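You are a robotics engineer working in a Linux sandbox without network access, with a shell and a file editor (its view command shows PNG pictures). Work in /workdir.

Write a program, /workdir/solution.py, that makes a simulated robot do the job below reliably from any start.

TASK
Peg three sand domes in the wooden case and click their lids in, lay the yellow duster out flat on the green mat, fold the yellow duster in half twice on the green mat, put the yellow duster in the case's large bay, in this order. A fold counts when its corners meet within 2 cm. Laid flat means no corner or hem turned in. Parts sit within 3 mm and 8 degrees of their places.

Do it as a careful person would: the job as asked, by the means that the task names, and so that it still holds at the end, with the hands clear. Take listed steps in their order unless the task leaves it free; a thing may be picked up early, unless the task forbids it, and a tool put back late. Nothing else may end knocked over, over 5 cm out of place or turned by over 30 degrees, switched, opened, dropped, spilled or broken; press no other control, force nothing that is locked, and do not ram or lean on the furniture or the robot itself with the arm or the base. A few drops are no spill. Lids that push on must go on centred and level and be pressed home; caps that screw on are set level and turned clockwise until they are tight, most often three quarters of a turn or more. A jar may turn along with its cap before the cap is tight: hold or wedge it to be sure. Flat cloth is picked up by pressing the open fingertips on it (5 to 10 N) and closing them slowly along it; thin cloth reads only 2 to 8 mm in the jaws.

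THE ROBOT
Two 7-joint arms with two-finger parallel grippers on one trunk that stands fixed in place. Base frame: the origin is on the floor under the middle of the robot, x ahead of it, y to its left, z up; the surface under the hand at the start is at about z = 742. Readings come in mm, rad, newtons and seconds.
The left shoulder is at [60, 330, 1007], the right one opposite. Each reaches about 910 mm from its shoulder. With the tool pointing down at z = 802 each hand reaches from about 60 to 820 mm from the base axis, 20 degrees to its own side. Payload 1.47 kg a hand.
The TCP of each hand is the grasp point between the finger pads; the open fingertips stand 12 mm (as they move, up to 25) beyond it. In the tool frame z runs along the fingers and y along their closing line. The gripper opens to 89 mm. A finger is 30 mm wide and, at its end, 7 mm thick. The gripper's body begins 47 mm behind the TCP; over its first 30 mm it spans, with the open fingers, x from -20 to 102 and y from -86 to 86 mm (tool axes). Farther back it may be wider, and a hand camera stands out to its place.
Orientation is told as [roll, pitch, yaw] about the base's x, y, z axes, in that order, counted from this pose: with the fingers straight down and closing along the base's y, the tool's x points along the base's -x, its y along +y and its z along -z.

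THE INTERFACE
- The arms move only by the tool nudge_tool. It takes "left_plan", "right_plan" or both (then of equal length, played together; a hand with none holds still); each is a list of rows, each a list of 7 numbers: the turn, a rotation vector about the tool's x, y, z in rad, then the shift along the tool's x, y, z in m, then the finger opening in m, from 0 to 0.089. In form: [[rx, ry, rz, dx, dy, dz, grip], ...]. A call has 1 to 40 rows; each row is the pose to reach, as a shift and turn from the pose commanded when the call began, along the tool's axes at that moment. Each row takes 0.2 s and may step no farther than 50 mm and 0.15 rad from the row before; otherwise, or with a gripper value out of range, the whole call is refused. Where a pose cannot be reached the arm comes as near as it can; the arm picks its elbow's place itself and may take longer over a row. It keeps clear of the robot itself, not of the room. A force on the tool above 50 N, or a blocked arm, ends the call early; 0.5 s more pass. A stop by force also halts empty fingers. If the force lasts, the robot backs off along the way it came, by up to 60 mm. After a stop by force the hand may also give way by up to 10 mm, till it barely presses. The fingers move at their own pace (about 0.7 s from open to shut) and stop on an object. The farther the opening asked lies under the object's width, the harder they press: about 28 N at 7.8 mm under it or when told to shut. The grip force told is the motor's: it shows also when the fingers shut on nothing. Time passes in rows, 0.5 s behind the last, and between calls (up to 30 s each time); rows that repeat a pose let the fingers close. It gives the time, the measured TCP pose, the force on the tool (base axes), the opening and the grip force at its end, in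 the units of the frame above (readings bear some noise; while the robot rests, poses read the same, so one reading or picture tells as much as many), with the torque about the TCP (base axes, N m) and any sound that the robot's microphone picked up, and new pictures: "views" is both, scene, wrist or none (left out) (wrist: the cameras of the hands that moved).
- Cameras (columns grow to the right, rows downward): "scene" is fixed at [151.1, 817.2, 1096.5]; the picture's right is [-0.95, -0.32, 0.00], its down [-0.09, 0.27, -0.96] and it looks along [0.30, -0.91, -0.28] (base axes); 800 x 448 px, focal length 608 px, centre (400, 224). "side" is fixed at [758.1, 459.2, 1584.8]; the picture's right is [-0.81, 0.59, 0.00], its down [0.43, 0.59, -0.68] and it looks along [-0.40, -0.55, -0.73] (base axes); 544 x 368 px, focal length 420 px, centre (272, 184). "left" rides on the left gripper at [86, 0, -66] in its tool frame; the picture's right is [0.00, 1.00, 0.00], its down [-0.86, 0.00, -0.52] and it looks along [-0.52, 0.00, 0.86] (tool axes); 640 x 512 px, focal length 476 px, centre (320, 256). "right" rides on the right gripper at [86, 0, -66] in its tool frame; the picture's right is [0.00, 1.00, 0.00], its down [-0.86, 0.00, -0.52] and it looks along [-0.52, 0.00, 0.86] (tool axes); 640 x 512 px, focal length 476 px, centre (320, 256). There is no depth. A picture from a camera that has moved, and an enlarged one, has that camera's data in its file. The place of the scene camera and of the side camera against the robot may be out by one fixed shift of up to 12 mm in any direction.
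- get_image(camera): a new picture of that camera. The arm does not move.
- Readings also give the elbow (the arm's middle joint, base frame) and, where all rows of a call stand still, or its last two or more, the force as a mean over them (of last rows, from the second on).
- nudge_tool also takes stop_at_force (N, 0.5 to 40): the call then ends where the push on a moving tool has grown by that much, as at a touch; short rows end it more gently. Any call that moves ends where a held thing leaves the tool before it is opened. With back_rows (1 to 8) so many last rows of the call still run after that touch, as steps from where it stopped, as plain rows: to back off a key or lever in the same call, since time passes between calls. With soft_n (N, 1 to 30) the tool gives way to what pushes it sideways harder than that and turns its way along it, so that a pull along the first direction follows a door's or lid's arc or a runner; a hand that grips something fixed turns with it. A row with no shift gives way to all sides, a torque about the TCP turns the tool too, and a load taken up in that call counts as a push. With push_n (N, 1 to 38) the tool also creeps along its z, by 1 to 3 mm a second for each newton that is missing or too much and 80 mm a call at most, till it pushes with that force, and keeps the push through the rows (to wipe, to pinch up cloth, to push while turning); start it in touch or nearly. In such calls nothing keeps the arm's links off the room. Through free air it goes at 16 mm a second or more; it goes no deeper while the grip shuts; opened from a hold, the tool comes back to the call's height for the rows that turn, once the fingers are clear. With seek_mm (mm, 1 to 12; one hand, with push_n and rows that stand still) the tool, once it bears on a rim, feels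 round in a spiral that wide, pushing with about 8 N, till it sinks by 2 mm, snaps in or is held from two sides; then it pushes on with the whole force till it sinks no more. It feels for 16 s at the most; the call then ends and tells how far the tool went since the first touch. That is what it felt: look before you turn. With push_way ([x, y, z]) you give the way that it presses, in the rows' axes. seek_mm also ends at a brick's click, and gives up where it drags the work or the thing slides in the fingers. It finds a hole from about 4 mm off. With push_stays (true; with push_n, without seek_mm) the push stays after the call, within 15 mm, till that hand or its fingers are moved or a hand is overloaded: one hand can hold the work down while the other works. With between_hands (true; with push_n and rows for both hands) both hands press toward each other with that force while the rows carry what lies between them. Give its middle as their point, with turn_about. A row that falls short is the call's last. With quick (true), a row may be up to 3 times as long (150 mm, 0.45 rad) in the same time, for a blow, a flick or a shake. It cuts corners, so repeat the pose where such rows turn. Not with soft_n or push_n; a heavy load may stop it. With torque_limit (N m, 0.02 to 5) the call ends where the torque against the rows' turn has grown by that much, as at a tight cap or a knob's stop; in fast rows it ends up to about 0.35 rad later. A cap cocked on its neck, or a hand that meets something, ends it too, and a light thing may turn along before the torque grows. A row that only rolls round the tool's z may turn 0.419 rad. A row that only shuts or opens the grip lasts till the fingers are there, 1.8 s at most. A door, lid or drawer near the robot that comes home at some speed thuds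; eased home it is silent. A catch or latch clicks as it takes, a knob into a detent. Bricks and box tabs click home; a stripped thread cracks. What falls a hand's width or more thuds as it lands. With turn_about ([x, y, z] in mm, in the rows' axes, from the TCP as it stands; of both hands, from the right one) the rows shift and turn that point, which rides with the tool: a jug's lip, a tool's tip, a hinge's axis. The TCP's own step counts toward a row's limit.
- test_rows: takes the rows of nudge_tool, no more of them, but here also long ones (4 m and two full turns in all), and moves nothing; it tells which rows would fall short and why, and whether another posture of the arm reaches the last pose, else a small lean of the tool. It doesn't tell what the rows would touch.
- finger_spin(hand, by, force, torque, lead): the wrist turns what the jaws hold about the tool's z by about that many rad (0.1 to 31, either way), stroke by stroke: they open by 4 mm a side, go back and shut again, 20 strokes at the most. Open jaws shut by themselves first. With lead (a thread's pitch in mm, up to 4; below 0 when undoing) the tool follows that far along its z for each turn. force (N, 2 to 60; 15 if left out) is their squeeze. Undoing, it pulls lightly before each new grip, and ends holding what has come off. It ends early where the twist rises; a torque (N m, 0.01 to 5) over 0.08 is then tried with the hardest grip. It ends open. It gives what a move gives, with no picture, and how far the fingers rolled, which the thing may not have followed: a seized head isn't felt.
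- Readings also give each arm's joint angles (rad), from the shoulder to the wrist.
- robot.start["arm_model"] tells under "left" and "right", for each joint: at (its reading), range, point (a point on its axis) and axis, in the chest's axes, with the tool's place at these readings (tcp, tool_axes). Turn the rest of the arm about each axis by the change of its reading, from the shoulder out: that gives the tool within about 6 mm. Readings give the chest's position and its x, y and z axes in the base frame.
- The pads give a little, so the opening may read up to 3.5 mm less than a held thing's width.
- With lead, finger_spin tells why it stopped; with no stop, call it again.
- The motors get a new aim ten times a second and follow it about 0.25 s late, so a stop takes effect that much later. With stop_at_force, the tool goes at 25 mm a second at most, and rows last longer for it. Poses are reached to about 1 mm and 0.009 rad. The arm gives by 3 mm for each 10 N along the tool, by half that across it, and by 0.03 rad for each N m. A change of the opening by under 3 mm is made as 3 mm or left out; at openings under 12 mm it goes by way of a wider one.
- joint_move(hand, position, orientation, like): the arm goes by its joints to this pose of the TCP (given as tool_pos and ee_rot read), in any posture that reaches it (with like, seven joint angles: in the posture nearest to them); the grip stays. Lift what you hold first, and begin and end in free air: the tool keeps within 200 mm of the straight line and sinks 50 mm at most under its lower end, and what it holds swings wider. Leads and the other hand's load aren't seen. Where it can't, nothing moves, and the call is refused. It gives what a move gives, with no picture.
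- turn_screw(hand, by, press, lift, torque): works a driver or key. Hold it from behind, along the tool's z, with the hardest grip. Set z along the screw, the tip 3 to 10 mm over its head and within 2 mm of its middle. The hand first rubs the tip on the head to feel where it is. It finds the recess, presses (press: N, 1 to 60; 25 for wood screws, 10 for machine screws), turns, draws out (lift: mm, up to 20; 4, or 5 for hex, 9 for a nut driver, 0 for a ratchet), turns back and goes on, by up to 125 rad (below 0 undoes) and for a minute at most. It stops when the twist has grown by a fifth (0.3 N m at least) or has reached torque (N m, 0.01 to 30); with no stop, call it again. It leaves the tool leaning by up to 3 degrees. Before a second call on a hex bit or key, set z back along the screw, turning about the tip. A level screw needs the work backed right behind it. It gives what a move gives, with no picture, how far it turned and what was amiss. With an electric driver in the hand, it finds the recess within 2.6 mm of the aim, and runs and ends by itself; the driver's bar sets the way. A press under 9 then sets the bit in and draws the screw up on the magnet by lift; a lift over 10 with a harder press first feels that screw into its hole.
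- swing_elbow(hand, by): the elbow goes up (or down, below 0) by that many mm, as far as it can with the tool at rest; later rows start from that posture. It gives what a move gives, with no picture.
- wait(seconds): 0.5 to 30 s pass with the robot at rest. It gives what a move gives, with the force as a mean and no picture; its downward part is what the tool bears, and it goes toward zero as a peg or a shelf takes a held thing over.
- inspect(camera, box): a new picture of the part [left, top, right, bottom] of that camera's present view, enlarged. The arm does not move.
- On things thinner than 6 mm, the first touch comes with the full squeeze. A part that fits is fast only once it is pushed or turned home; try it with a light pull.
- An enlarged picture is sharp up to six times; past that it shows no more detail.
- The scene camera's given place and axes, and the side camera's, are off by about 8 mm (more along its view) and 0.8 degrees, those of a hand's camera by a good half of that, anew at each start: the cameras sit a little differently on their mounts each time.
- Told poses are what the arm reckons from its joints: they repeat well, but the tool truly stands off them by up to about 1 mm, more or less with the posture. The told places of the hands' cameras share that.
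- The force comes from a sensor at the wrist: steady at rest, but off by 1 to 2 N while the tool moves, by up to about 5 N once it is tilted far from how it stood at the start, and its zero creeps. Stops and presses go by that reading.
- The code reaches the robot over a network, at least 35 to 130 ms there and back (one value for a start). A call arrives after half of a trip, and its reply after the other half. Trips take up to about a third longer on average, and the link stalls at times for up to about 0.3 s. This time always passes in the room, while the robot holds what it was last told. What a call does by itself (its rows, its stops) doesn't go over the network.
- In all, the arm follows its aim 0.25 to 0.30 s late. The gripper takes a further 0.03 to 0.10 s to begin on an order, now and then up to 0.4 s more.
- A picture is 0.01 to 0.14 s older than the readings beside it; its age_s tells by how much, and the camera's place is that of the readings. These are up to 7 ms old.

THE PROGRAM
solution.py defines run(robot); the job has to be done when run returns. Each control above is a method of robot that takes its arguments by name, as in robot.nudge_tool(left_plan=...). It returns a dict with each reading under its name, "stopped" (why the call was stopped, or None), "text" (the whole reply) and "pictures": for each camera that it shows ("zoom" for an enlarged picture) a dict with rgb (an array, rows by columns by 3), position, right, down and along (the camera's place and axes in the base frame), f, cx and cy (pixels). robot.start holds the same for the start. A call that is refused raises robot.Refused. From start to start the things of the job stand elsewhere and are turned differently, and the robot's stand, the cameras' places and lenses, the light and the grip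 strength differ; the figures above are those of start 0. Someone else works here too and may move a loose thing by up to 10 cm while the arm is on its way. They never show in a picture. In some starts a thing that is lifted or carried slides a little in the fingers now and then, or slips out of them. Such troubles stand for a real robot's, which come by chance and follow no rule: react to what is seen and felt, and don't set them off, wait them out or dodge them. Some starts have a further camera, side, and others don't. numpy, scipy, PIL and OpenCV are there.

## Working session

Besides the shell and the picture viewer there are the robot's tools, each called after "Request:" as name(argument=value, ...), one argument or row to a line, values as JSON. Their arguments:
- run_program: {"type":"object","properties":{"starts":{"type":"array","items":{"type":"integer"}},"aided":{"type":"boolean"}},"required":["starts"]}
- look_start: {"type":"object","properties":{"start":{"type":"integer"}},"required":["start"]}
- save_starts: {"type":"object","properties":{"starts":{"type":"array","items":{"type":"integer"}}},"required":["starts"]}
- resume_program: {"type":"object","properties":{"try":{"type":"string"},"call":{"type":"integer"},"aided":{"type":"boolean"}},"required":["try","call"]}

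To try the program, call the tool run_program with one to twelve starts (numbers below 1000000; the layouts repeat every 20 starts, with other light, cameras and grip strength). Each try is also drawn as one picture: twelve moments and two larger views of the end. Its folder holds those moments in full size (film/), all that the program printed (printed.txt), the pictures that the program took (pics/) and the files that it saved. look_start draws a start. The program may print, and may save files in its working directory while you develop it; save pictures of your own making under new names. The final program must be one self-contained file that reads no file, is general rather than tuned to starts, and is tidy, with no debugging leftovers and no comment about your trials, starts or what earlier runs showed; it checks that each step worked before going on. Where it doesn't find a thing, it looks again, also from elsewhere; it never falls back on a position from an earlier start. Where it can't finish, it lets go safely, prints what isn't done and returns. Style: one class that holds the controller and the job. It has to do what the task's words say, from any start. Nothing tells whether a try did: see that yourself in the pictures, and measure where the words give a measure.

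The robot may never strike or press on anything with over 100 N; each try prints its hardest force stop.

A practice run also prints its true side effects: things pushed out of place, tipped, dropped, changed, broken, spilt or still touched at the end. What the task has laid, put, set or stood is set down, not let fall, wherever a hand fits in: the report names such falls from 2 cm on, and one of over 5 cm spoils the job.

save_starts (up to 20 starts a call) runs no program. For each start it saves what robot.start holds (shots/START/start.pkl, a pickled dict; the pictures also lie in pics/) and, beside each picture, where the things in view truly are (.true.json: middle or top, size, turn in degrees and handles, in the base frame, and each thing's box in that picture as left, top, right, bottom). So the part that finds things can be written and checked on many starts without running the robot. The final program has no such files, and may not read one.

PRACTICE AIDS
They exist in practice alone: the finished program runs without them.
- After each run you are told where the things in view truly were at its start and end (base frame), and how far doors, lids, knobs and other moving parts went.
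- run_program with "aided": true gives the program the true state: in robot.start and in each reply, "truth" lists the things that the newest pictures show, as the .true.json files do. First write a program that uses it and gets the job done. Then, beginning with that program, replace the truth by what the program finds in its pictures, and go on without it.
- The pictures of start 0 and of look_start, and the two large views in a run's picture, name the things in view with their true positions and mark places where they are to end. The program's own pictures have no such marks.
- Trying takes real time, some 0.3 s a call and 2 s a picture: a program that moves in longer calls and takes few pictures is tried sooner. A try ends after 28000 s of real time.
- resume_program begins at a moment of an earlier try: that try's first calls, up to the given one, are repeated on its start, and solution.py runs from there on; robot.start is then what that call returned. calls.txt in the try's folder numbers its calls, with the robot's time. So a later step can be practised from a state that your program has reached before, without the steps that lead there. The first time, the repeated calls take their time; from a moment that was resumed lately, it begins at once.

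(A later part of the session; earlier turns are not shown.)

Request:
run_program(
  starts=[20,21,23,25,26,30,34,35,38,22,33,37],
  aided=true,
)

```text
start 20: the program ran to its end; ended at 258 s after 129 calls; force stops 0; side effects: duster is still touched; picture: runs/020_start20/film.png
truly, at the start (base frame, mm): collared sand dome middle [306.0, 269.0, 768.0], turned -93.0 degrees; collared sand dome middle [374.0, 265.0, 768.0], turned -93.0 degrees; collared sand dome middle [450.0, 254.0, 768.0], turned -39.0 degrees; cast lid middle [303.0, 211.0, 756.0], turned -93.0 degrees; cast lid middle [246.0, 292.0, 748.0], turned -35.0 degrees; cast lid middle [448.0, 197.0, 756.0], turned -23.0 degrees; yellow duster middle [467.0, -279.0, 761.0], its own corners [[425.0, -302.0, 743.0], [341.0, -322.0, 744.0], [505.0, -220.0, 775.0], [587.0, -269.0, 743.0]], 21% lying open; green mat top [592.0, 10.0, 742.0], turned -90.0 degrees; case's large bay top [427.0, 50.0, 748.0], turned -90.0 degrees; dome board middle [372.0, 242.0, 746.0], turned -93.0 degrees; wooden case middle [390.0, 50.0, 754.0], turned -90.0 degrees
truly, at the end (base frame, mm): collared sand dome middle [306.0, 269.0, 768.0], turned -93.0 degrees; collared sand dome middle [374.0, 265.0, 768.0], turned -93.0 degrees; collared sand dome middle [450.0, 254.0, 768.0], turned -39.0 degrees; cast lid middle [303.0, 211.0, 756.0], turned -93.0 degrees; cast lid middle [246.0, 292.0, 748.0], turned -35.0 degrees; cast lid middle [448.0, 197.0, 756.0], turned -23.0 degrees; yellow duster middle [569.0, -228.0, 846.0], its own corners [[556.0, -270.0, 763.0], [550.0, -316.0, 783.0], [579.0, -319.0, 785.0], [560.0, -280.0, 760.0]], 8% lying open; green mat top [592.0, 10.0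, 742.0], turned -90.0 degrees; case's large bay top [428.0, 54.0, 748.0], turned -90.0 degrees; wooden case middle [391.0, 54.0, 754.0], turned -90.0 degrees
real 843 [None, None, None] [None, None, None]

start 21: the program ran to its end; ended at 384 s after 181 calls; force stops 0; side effects: none; picture: runs/020_start21/film.png
truly, at the start (base frame, mm): collared sand dome middle [277.0, 323.0, 765.0], turned 115.0 degrees; collared sand dome middle [351.0, 274.0, 768.0], turned -93.0 degrees; collared sand dome middle [413.0, 213.0, 768.0], turned 176.0 degrees; cast lid middle [313.0, 218.0, 756.0], turned 22.0 degrees; cast lid middle [354.0, 230.0, 756.0], turned -62.0 degrees; cast lid middle [468.0, 299.0, 748.0], turned 117.0 degrees; yellow duster middle [547.0, -329.0, 764.0], its own corners [[528.0, -359.0, 743.0], [423.0, -359.0, 753.0], [534.0, -307.0, 789.0], [677.0, -332.0, 743.0]], 23% lying open; green mat top [591.0, 10.0, 742.0], turned -90.0 degrees; case's large bay top [427.0, 50.0, 748.0], turned -90.0 degrees; wooden case middle [390.0, 50.0, 754.0], turned -90.0 degrees; dome board middle [350.0, 250.0, 746.0], turned -93.0 degrees
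truly, at the end (base frame, mm): collared sand dome middle [277.0, 323.0, 765.0], turned 115.0 degrees; collared sand dome middle [351.0, 274.0, 768.0], turned -93.0 degrees; collared sand dome middle [413.0, 213.0, 768.0], turned 176.0 degrees; cast lid middle [313.0, 218.0, 756.0], turned 22.0 degrees; cast lid middle [354.0, 230.0, 756.0], turned -62.0 degrees; cast lid middle [468.0, 299.0, 748.0], turned 117.0 degrees; yellow duster middle [436.0, -247.0, 747.0], its own corners [[582.0, -102.0, 765.0], [395.0, -97.0, 756.0], [352.0, -407.0, 743.0], [519.0, -397.0, 743.0]], 73% lying open; green mat top [591.0, 10.0, 742.0], turned -90.0 degrees; case's large bay top [427.0, 50.0, 748.0], turned -90.0 degrees; dome board middle [350.0, 250.0, 746.0], turned -93.0 degrees; wooden case middle [390.0, 50.0, 754.0], turned -90.0 degrees
real 1300 [None, None, None] [None, None, None]

start 23: the program ran to its end; ended at 385 s after 178 calls; force stops 0; side effects: none; picture: runs/020_start23/film.png
truly, at the start (base frame, mm): collared sand dome middle [300.0, 387.0, 768.0], turned -23.0 degrees; collared sand dome middle [461.0, 329.0, 768.0], turned 34.0 degrees; collared sand dome middle [462.0, 416.0, 765.0], turned -151.0 degrees; cast lid middle [333.0, 292.0, 756.0], turned 151.0 degrees; cast lid middle [381.0, 327.0, 756.0], turned 109.0 degrees; cast lid middle [244.0, 340.0, 748.0], turned 178.0 degrees; yellow duster middle [509.0, -168.0, 767.0], its own corners [[489.0, -177.0, 743.0], [392.0, -188.0, 764.0], [631.0, -206.0, 763.0], [620.0, -196.0, 743.0]], 22% lying open; green mat top [591.0, 110.0, 742.0], turned -90.0 degrees; case's large bay top [427.0, 150.0, 748.0], turned -90.0 degrees; dome board middle [376.0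, 345.0, 746.0], turned -88.0 degrees; wooden case middle [390.0, 150.0, 754.0], turned -90.0 degrees
truly, at the end (base frame, mm): collared sand dome middle [300.0, 387.0, 768.0], turned -23.0 degrees; collared sand dome middle [461.0, 329.0, 768.0], turned 34.0 degrees; collared sand dome middle [462.0, 416.0, 765.0], turned -151.0 degrees; cast lid middle [333.0, 292.0, 756.0], turned 151.0 degrees; cast lid middle [381.0, 327.0, 756.0], turned 109.0 degrees; cast lid middle [244.0, 340.0, 748.0], turned 178.0 degrees; yellow duster middle [389.0, -154.0, 749.0], its own corners [[404.0, -373.0, 745.0], [432.0, -254.0, 743.0], [448.0, -28.0, 763.0], [467.0, -67.0, 750.0]], 38% lying open; green mat top [591.0, 110.0, 742.0], turned -90.0 degrees; case's large bay top [427.0, 150.0, 748.0], turned -90.0 degrees; dome board middle [376.0, 345.0, 746.0], turned -88.0 degrees; wooden case middle [390.0, 150.0, 754.0], turned -90.0 degrees
real 1230 [None, None, None] [None, None, None]

start 25: the program ran to its end; ended at 225 s after 107 calls; force stops 0; side effects: none; picture: runs/020_start25/film.png
truly, at the start (base frame, mm): collared sand dome middle [361.0, 405.0, 768.0], turned 87.0 degrees; collared sand dome middle [435.0, 383.0, 768.0], turned -93.0 degrees; collared sand dome middle [551.0, 392.0, 765.0], turned -152.0 degrees; cast lid middle [428.0, 290.0, 748.0], turned -68.0 degrees; cast lid middle [481.0, 289.0, 748.0], turned -16.0 degrees; cast lid middle [552.0, 339.0, 748.0], turned 91.0 degrees; yellow duster middle [568.0, -235.0, 763.0], its own corners [[549.0, -263.0, 743.0], [436.0, -246.0, 748.0], [679.0, -235.0, 760.0], [686.0, -261.0, 744.0]], 24% lying open; green mat top [691.0, 110.0, 742.0], turned -90.0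 degrees; case's large bay top [527.0, 150.0, 748.0], turned -90.0 degrees; wooden case middle [490.0, 150.0, 754.0], turned -90.0 degrees; dome board middle [433.0, 392.0, 746.0], turned -107.0 degrees
truly, at the end (base frame, mm): collared sand dome middle [361.0, 405.0, 768.0], turned 87.0 degrees; collared sand dome middle [435.0, 383.0, 768.0], turned -93.0 degrees; collared sand dome middle [551.0, 392.0, 765.0], turned -152.0 degrees; cast lid middle [428.0, 290.0, 748.0], turned -68.0 degrees; cast lid middle [481.0, 289.0, 748.0], turned -16.0 degrees; cast lid middle [552.0, 339.0, 748.0], turned 91.0 degrees; yellow duster middle [494.0, -203.0, 745.0], its own corners [[390.0, -36.0, 779.0], [395.0, -328.0, 752.0], [637.0, -375.0, 745.0], [646.0, -69.0, 751.0]], 85% lying open; green mat top [691.0, 110.0, 742.0], turned -90.0 degrees; case's large bay top [527.0, 150.0, 748.0], turned -90.0 degrees; wooden case middle [490.0, 150.0, 754.0], turned -90.0 degrees
real 752 [None, None, None] [None, None, None]

start 26: the program ran to its end; ended at 296 s after 152 calls; force stops 0; side effects: none; picture: runs/020_start26/film.png
truly, at the start (base frame, mm): collared sand dome middle [291.0, 217.0, 765.0], turned -77.0 degrees; collared sand dome middle [404.0, 271.0, 765.0], turned -145.0 degrees; collared sand dome middle [472.0, 227.0, 768.0], turned -88.0 degrees; cast lid middle [310.0, 173.0, 756.0], turned 99.0 degrees; cast lid middle [364.0, 158.0, 756.0], turned 11.0 degrees; cast lid middle [473.0, 169.0, 756.0], turned -38.0 degrees; yellow duster middle [587.0, -358.0, 763.0], its own corners [[587.0, -390.0, 743.0], [489.0, -436.0, 747.0], [576.0, -362.0, 795.0], [721.0, -345.0, 743.0]], 26% lying open; green mat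 top [642.0, -40.0, 742.0], turned -90.0 degrees; case's large bay top [477.0, 0.0, 748.0], turned -90.0 degrees; wooden case middle [440.0, 0.0, 754.0], turned -90.0 degrees; dome board middle [404.0, 201.0, 746.0], turned -88.0 degrees
truly, at the end (base frame, mm): collared sand dome middle [291.0, 217.0, 765.0], turned -77.0 degrees; collared sand dome middle [404.0, 271.0, 765.0], turned -145.0 degrees; collared sand dome middle [472.0, 227.0, 768.0], turned -88.0 degrees; cast lid middle [310.0, 173.0, 756.0], turned 99.0 degrees; cast lid middle [364.0, 158.0, 756.0], turned 11.0 degrees; cast lid middle [473.0, 169.0, 756.0], turned -38.0 degrees; yellow duster middle [487.0, -322.0, 744.0], its own corners [[643.0, -490.0, 743.0], [348.0, -480.0, 743.0], [329.0, -151.0, 743.0], [641.0, -159.0, 749.0]], 97% lying open; green mat top [642.0, -40.0, 742.0], turned -90.0 degrees; case's large bay top [477.0, 0.0, 748.0], turned -90.0 degrees; dome board middle [404.0, 201.0, 746.0], turned -88.0 degrees; wooden case middle [440.0, 0.0, 754.0], turned -90.0 degrees
real 874 [None, None, None] [None, None, None]

start 30: the program ran to its end; ended at 410 s after 177 calls; force stops 0; side effects: none; picture: runs/020_start30/film.png
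truly, at the start (base frame, mm): collared sand dome middle [356.0, 420.0, 765.0], turned -86.0 degrees; collared sand dome middle [419.0, 390.0, 768.0], turned -152.0 degrees; collared sand dome middle [495.0, 363.0, 768.0], turned -95.0 degrees; cast lid middle [519.0, 317.0, 756.0], turned 47.0 degrees; cast lid middle [393.0, 318.0, 756.0], turned 170.0 degrees; cast lid middle [458.0, 290.0, 756.0], turned 87.0 degrees; yellow duster middle [649.0, -226.0, 763.0], its own corners [[624.0, -245.0, 743.0], [529.0, -251.0, 743.0], [751.0, -256.0, 787.0], [768.0, -246.0, 743.0]], 26% lying open; green mat top [691.0, 110.0, 742.0], turned -90.0 degrees; case's large bay top [527.0, 150.0, 748.0], turned -90.0 degrees; wooden case middle [490.0, 150.0, 754.0], turned -90.0 degrees; dome board middle [425.0, 344.0, 746.0], turned -95.0 degrees
truly, at the end (base frame, mm): collared sand dome middle [356.0, 420.0, 765.0], turned -86.0 degrees; collared sand dome middle [419.0, 390.0, 768.0], turned -152.0 degrees; collared sand dome middle [495.0, 363.0, 768.0], turned -95.0 degrees; cast lid middle [519.0, 317.0, 756.0], turned 47.0 degrees; cast lid middle [393.0, 318.0, 756.0], turned 170.0 degrees; cast lid middle [458.0, 290.0, 756.0], turned 87.0 degrees; yellow duster middle [546.0, -174.0, 744.0], its own corners [[694.0, -342.0, 743.0], [705.0, -37.0, 743.0], [492.0, -55.0, 744.0], [458.0, -322.0, 749.0]], 85% lying open; green mat top [691.0, 110.0, 742.0], turned -90.0 degrees; case's large bay top [527.0, 150.0, 748.0], turned -90.0 degrees; dome board middle [425.0, 344.0, 746.0], turned -95.0 degrees; wooden case middle [490.0, 150.0, 754.0], turned -90.0 degrees
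real 1322 [None, None, None] [None, None, None]

start 34: the program ran to its end; ended at 299 s after 148 calls; force stops 0; side effects: duster is still touched; picture: runs/020_start34/film.png
truly, at the start (base frame, mm): collared sand dome middle [322.0, 415.0, 768.0], turned 32.0 degrees; collared sand dome middle [407.0, 455.0, 768.0], turned -103.0 degrees; collared sand dome middle [477.0, 461.0, 768.0], turned -165.0 degrees; cast lid middle [353.0, 363.0, 756.0], turned -76.0 degrees; cast lid middle [437.0, 394.0, 756.0], turned -95.0 degrees; cast lid middle [384.0, 370.0, 756.0], turned 140.0 degrees; yellow duster middle [510.0, -151.0, 764.0], its own corners [[468.0, -158.0, 743.0], [391.0, -103.0, 759.0], [561.0, -107.0, 791.0], [617.0, -221.0, 743.0]], 20% lying open; green mat top [641.0, 160.0, 742.0], turned -90.0 degrees; case's large bay top [477.0, 200.0, 748.0], turned -90.0 degrees; wooden case middle [440.0, 200.0, 754.0], turned -90.0 degrees; folded red t-shirt middle [389.0, 913.0, 771.0], turned 1.0 degrees; dome board middle [411.0, 412.0, 746.0], turned -76.0 degrees; folded red t-shirt middle [397.0, 923.0, 750.0], turned -1.0 degrees
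truly, at the end (base frame, mm): collared sand dome middle [322.0, 415.0, 768.0], turned 32.0 degrees; collared sand dome middle [407.0, 455.0, 768.0], turned -103.0 degrees; collared sand dome middle [477.0, 461.0, 768.0], turned -165.0 degrees; cast lid middle [353.0, 363.0, 756.0], turned -76.0 degrees; cast lid middle [437.0, 394.0, 756.0], turned -95.0 degrees; cast lid middle [384.0, 370.0, 756.0], turned 140.0 degrees; yellow duster middle [634.0, -224.0, 757.0], its own corners [[579.0, -195.0, 754.0], [686.0, -304.0, 749.0], [538.0, -125.0, 745.0], [628.0, -109.0, 748.0]], 27% lying open; green mat top [641.0, 160.0, 742.0], turned -90.0 degrees; case's large bay top [477.0, 200.0, 748.0], turned -90.0 degrees; dome board middle [411.0, 412.0, 746.0], turned -76.0 degrees; wooden case middle [440.0, 200.0, 754.0], turned -90.0 degrees
real 983 [None, None, None] [None, None, None]

start 35: the program ran to its end; ended at 236 s after 101 calls; force stops 0; side effects: duster is still touched; picture: runs/020_start35/film.png
truly, at the start (base frame, mm): collared sand dome middle [395.0, 416.0, 766.0], turned 166.0 degrees; collared sand dome middle [481.0, 464.0, 766.0], turned 143.0 degrees; collared sand dome middle [575.0, 468.0, 765.0], turned -86.0 degrees; cast lid middle [458.0, 404.0, 756.0], turned 141.0 degrees; cast lid middle [447.0, 355.0, 756.0], turned 84.0 degrees; cast lid middle [511.0, 337.0, 748.0], turned -168.0 degrees; yellow duster middle [564.0, -159.0, 766.0], its own corners [[537.0, -170.0, 743.0], [448.0, -146.0, 765.0], [583.0, -102.0, 779.0], [712.0, -194.0, 743.0]], 23% lying open; green mat top [741.0, 160.0, 742.0], turned -90.0 degrees; case's large bay top [577.0, 200.0, 748.0], turned -90.0 degrees; wooden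 case middle [540.0, 200.0, 754.0], turned -90.0 degrees; dome board middle [505.0, 400.0, 746.0], turned -90.0 degrees
truly, at the end (base frame, mm): collared sand dome middle [395.0, 416.0, 766.0], turned 166.0 degrees; collared sand dome middle [481.0, 464.0, 766.0], turned 143.0 degrees; collared sand dome middle [575.0, 468.0, 765.0], turned -86.0 degrees; cast lid middle [458.0, 404.0, 756.0], turned 141.0 degrees; cast lid middle [447.0, 355.0, 756.0], turned 84.0 degrees; cast lid middle [511.0, 337.0, 748.0], turned -168.0 degrees; yellow duster middle [555.0, -164.0, 772.0], its own corners [[503.0, -114.0, 745.0], [512.0, -103.0, 745.0], [577.0, -114.0, 744.0], [646.0, -246.0, 835.0]], 27% lying open; green mat top [741.0, 160.0, 742.0], turned -90.0 degrees; case's large bay top [577.0, 200.0, 748.0], turned -90.0 degrees; dome board middle [505.0, 400.0, 746.0], turned -90.0 degrees; wooden case middle [540.0, 200.0, 754.0], turned -90.0 degrees
real 759 [None, None, None] [None, None, None]

start 38: the program ran to its end; ended at 267 s after 144 calls; force stops 0; side effects: duster is still touched; picture: runs/020_start38/film.png
truly, at the start (base frame, mm): collared sand dome middle [399.0, 456.0, 765.0], turned -59.0 degrees; collared sand dome middle [609.0, 467.0, 765.0], turned -2.0 degrees; collared sand dome middle [622.0, 389.0, 765.0], turned -3.0 degrees; cast lid middle [505.0, 428.0, 756.0], turned -121.0 degrees; cast lid middle [411.0, 362.0, 756.0], turned 144.0 degrees; cast lid middle [529.0, 362.0, 756.0], turned 41.0 degrees; yellow duster middle [659.0, -152.0, 763.0], its own corners [[630.0, -166.0, 743.0], [532.0, -184.0, 762.0], [629.0, -158.0, 798.0], [790.0, -129.0, 743.0]], 24% lying open; green mat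 top [741.0, 160.0, 742.0], turned -90.0 degrees; case's large bay top [577.0, 200.0, 748.0], turned -90.0 degrees; dome board middle [508.0, 406.0, 746.0], turned -94.0 degrees; wooden case middle [540.0, 200.0, 754.0], turned -90.0 degrees
truly, at the end (base frame, mm): collared sand dome middle [399.0, 456.0, 765.0], turned -59.0 degrees; collared sand dome middle [609.0, 467.0, 765.0], turned -2.0 degrees; collared sand dome middle [622.0, 389.0, 765.0], turned -3.0 degrees; cast lid middle [505.0, 428.0, 756.0], turned -121.0 degrees; cast lid middle [411.0, 362.0, 756.0], turned 144.0 degrees; cast lid middle [529.0, 362.0, 756.0], turned 41.0 degrees; yellow duster middle [632.0, -83.0, 842.0], its own corners [[602.0, -174.0, 791.0], [583.0, -159.0, 777.0], [646.0, -105.0, 743.0], [656.0, -103.0, 743.0]], 9% lying open; green mat top [741.0, 160.0, 742.0], turned -90.0 degrees; case's large bay top [577.0, 200.0, 748.0], turned -90.0 degrees; wooden case middle [540.0, 200.0, 754.0], turned -90.0 degrees
real 862 [None, None, None] [None, None, None]

start 22: the program ran to its end; ended at 432 s after 283 calls; force stops 0; side effects: none; picture: runs/020_start22/film.png
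truly, at the start (base frame, mm): collared sand dome middle [260.0, 416.0, 765.0], turned 168.0 degrees; collared sand dome middle [332.0, 307.0, 768.0], turned 1.0 degrees; collared sand dome middle [414.0, 415.0, 766.0], turned -168.0 degrees; cast lid middle [261.0, 273.0, 748.0], turned 48.0 degrees; cast lid middle [337.0, 418.0, 748.0], turned -129.0 degrees; cast lid middle [398.0, 358.0, 756.0], turned 4.0 degrees; yellow duster middle [512.0, -210.0, 762.0], its own corners [[482.0, -251.0, 743.0], [385.0, -237.0, 751.0], [594.0, -178.0, 758.0], [651.0, -201.0, 743.0]], 25% lying open; green mat top [591.0, 110.0, 742.0], turned -90.0 degrees; case's large bay top [427.0, 150.0, 748.0], turned -90.0 degrees; wooden case middle [390.0, 150.0, 754.0], turned -90.0 degrees; dome board middle [355.0, 350.0, 746.0], turned -90.0 degrees
truly, at the end (base frame, mm): collared sand dome middle [278.0, 82.0, 766.0], turned 146.0 degrees; collared sand dome middle [278.0, 150.0, 766.0], turned 7.0 degrees; collared sand dome middle [278.0, 218.0, 766.0], turned 166.0 degrees; cast lid middle [278.0, 150.0, 785.0], turned 31.0 degrees; cast lid middle [278.0, 82.0, 785.0], turned 145.0 degrees; cast lid middle [278.0, 218.0, 786.0], turned -3.0 degrees; yellow duster middle [512.0, -210.0, 762.0], its own corners [[482.0, -251.0, 743.0], [385.0, -237.0, 751.0], [594.0, -178.0, 758.0], [651.0, -201.0, 743.0]], 25% lying open; green mat top [591.0, 110.0, 742.0], turned -90.0 degrees; case's large bay top [427.0, 150.0, 748.0], turned -90.0 degrees; dome board middle [355.0, 363.0, 746.0], turned -90.0 degrees; wooden case middle [390.0, 150.0, 754.0], turned -90.0 degrees
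real 696 [True, True, True] [True, True, True]

start 33: the program ran to its end; ended at 443 s after 292 calls; force stops 0; side effects: none; picture: runs/020_start33/film.png
truly, at the start (base frame, mm): collared sand dome middle [369.0, 291.0, 768.0], turned 6.0 degrees; collared sand dome middle [368.0, 217.0, 768.0], turned -101.0 degrees; collared sand dome middle [553.0, 291.0, 768.0], turned 117.0 degrees; cast lid middle [561.0, 212.0, 749.0], turned 26.0 degrees; cast lid middle [471.0, 174.0, 748.0], turned -125.0 degrees; cast lid middle [434.0, 319.0, 748.0], turned 56.0 degrees; yellow duster middle [544.0, -340.0, 763.0], its own corners [[526.0, -365.0, 743.0], [427.0, -418.0, 757.0], [511.0, -357.0, 796.0], [676.0, -335.0, 744.0]], 28% lying open; green mat top [691.0, 10.0, 742.0], turned -90.0 degrees; case's large bay top [527.0, 50.0, 748.0], turned -90.0 degrees; dome board middle [455.0, 250.0, 746.0], turned -90.0 degrees; wooden case middle [490.0, 50.0, 754.0], turned -90.0 degrees
truly, at the end (base frame, mm): collared sand dome middle [379.0, 119.0, 766.0], turned 12.0 degrees; collared sand dome middle [379.0, -17.0, 766.0], turned -50.0 degrees; collared sand dome middle [379.0, 51.0, 766.0], turned 122.0 degrees; cast lid middle [379.0, 51.0, 785.0], turned 26.0 degrees; cast lid middle [379.0, 119.0, 785.0], turned 147.0 degrees; cast lid middle [379.0, -17.0, 785.0], turned 146.0 degrees; yellow duster middle [544.0, -340.0, 763.0], its own corners [[526.0, -365.0, 743.0], [427.0, -418.0, 757.0], [511.0, -357.0, 796.0], [676.0, -335.0, 744.0]], 28% lying open; green mat top [691.0, 10.0, 742.0], turned -90.0 degrees; case's large bay top [528.0, 51.0, 748.0], turned -90.0 degrees; dome board middle [444.0, 262.0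, 746.0], turned -90.0 degrees; wooden case middle [491.0, 51.0, 754.0], turned -90.0 degrees
real 713 [True, True, True] [True, True, True]

start 37: the program ran to its end; ended at 542 s after 351 calls; force stops 0; side effects: none; picture: runs/020_start37/film.png
truly, at the start (base frame, mm): collared sand dome middle [401.0, 206.0, 768.0], turned -103.0 degrees; collared sand dome middle [411.0, 279.0, 768.0], turned -171.0 degrees; collared sand dome middle [523.0, 274.0, 768.0], turned -90.0 degrees; cast lid middle [342.0, 291.0, 748.0], turned 9.0 degrees; cast lid middle [463.0, 187.0, 749.0], turned 22.0 degrees; cast lid middle [578.0, 212.0, 748.0], turned 147.0 degrees; yellow duster middle [635.0, -268.0, 762.0], its own corners [[630.0, -280.0, 743.0], [534.0, -302.0, 754.0], [596.0, -286.0, 786.0], [774.0, -266.0, 743.0]], 26% lying open; green mat top [691.0, 10.0, 742.0], turned -90.0 degrees; case's large bay top [527.0, 50.0, 748.0], turned -90.0 degrees; wooden case middle [490.0, 50.0, 754.0], turned -90.0 degrees; dome board middle [455.0, 250.0, 746.0], turned -90.0 degrees
truly, at the end (base frame, mm): collared sand dome middle [378.0, -18.0, 766.0], turned -87.0 degrees; collared sand dome middle [378.0, 50.0, 766.0], turned 155.0 degrees; collared sand dome middle [378.0, 118.0, 766.0], turned -101.0 degrees; cast lid middle [378.0, -18.0, 785.0], turned 11.0 degrees; cast lid middle [378.0, 118.0, 785.0], turned 11.0 degrees; cast lid middle [378.0, 50.0, 785.0], turned 13.0 degrees; yellow duster middle [635.0, -268.0, 762.0], its own corners [[630.0, -280.0, 743.0], [534.0, -302.0, 754.0], [596.0, -286.0, 786.0], [774.0, -266.0, 743.0]], 26% lying open; green mat top [691.0, 10.0, 742.0], turned -90.0 degrees; case's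 large bay top [527.0, 50.0, 748.0], turned -90.0 degrees; dome board middle [459.0, 284.0, 746.0], turned -93.0 degrees; wooden case middle [490.0, 50.0, 754.0], turned -90.0 degrees
real 898 [True, True, True] [True, True, True]
```

```bash
cd /workdir; ls runs | tail -30; for s in 20 21 23 25 26 30 34 35 38; do echo "== $s"; wc -l runs/020_start$s/log.txt; grep -E "GAPS|SHAPE|TROUBLE|Traceback|Error|flat" runs/020_start$s/log.txt | cut -c1-220 | tail -12; done
```

```text
017_start13
017_start16
017_start17
017_start19
017_start2
017_start6
017_start9
018_start0
018_start17
018_start9
019_start0
019_start11
019_start13
019_start16
019_start17
019_start19
019_start2
019_start9
020_start20
020_start21
020_start22
020_start23
020_start25
020_start26
020_start30
020_start33
020_start34
020_start35
020_start37
020_start38
== 20
115 runs/020_start20/log.txt
 211.2 SHAPE fold1 area 56661 ('sides', [327.0, 176.0, 338.0, 166.0], 'wavy', 6, 'blunt', [2.0, 4.0, 6.0, 2.0], 'skew', 1)
 211.2 GAPS fold1 [[-41, -161, 1], [21, -165, 1], [30, 161, 2], [-10, 165, 1]] max 331
Traceback (most recent call last):
KeyError: 'scene'
== 21
139 runs/020_start21/log.txt
 122.9 TROUBLE the duster slipped
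== 23
141 runs/020_start23/log.txt
 152.6 TROUBLE stopped in row 7 (left hand): the held thing left the tool; the commanded pose is now the measured one
 236.5 TROUBLE stopped in row 3 (left hand): the held thing left the tool; the commanded pose is now the measured one
== 25
113 runs/020_start25/log.txt
 116.6 TROUBLE stopped in row 7 (right hand): the held thing left the tool; the commanded pose is now the measured one
 218.2 TROUBLE stopped in row 3 (right hand): the arm was blocked (forearm on something outside); the commanded pose is now the measured one
 219.1 TROUBLE stopped in row 2 (right hand): the arm was blocked (forearm on something outside); the commanded pose is now the measured one
 220.0 TROUBLE stopped in row 2 (right hand): the arm was blocked (forearm on something outside); the commanded pose is now the measured one
 221.7 TROUBLE stopped in row 2 (right hand): the arm was blocked (forearm on something outside); the commanded pose is now the measured one
 222.7 TROUBLE stopped in row 2 (right hand): the arm was blocked (forearm on something outside); the commanded pose is now the measured one
 223.7 TROUBLE stopped in row 2 (right hand): the arm was blocked (forearm on something outside); the commanded pose is now the measured one
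Traceback (most recent call last):
== 26
123 runs/020_start26/log.txt
  79.0 TROUBLE stopped in row 7 (left hand): the held thing left the tool; the commanded pose is now the measured one
== 30
149 runs/020_start30/log.txt
 276.3 TROUBLE stopped in row 4 (right hand): the arm was blocked (forearm on something outside); the commanded pose is now the measured one
== 34
155 runs/020_start34/log.txt
 108.9 TROUBLE stopped in row 3 (right hand): the arm was blocked (forearm on something outside); the commanded pose is now the measured one
 259.8 TROUBLE stopped in row 14 (right hand): the arm was blocked (forearm on something outside); the commanded pose is now the measured one
 296.0 TROUBLE stopped in row 18 (right hand): the arm was blocked; the commanded pose is now the measured one
Traceback (most recent call last):
  File "solution.py", line 1544, in flatten
Traceback (most recent call last):
  File "solution.py", line 1547, in flatten
== 35
117 runs/020_start35/log.txt
 235.1 TROUBLE stopped in row 16 (right hand): the arm was blocked (forearm on something outside); the commanded pose is now the measured one
Traceback (most recent call last):
  File "solution.py", line 1544, in flatten
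Traceback (most recent call last):
  File "solution.py", line 1547, in flatten
== 38
138 runs/020_start38/log.txt
 148.2 TROUBLE stopped in row 4 (right hand): the arm was blocked (forearm on something outside); the commanded pose is now the measured one
 159.1 TROUBLE stopped in row 7 (right hand): the arm was blocked (forearm on something outside); the commanded pose is now the measured one
 169.6 TROUBLE stopped in row 2 (right hand): the arm was blocked (forearm on something outside); the commanded pose is now the measured one
 170.5 TROUBLE stopped in row 2 (right hand): the arm was blocked; the commanded pose is now the measured one
 241.7 SHAPE fold1 area 56379 ('sides', [314.0, 190.0, 315.0, 169.0], 'wavy', 5, 'blunt', [5.0, 7.0, 4.0, 1.0], 'skew', 8)
 241.7 GAPS fold1 [[28, 151, 1], [1, -160, 5], [-15, -151, 1], [-14, 160, 1]] max 321
Traceback (most recent call last):
KeyError: 'scene'
```

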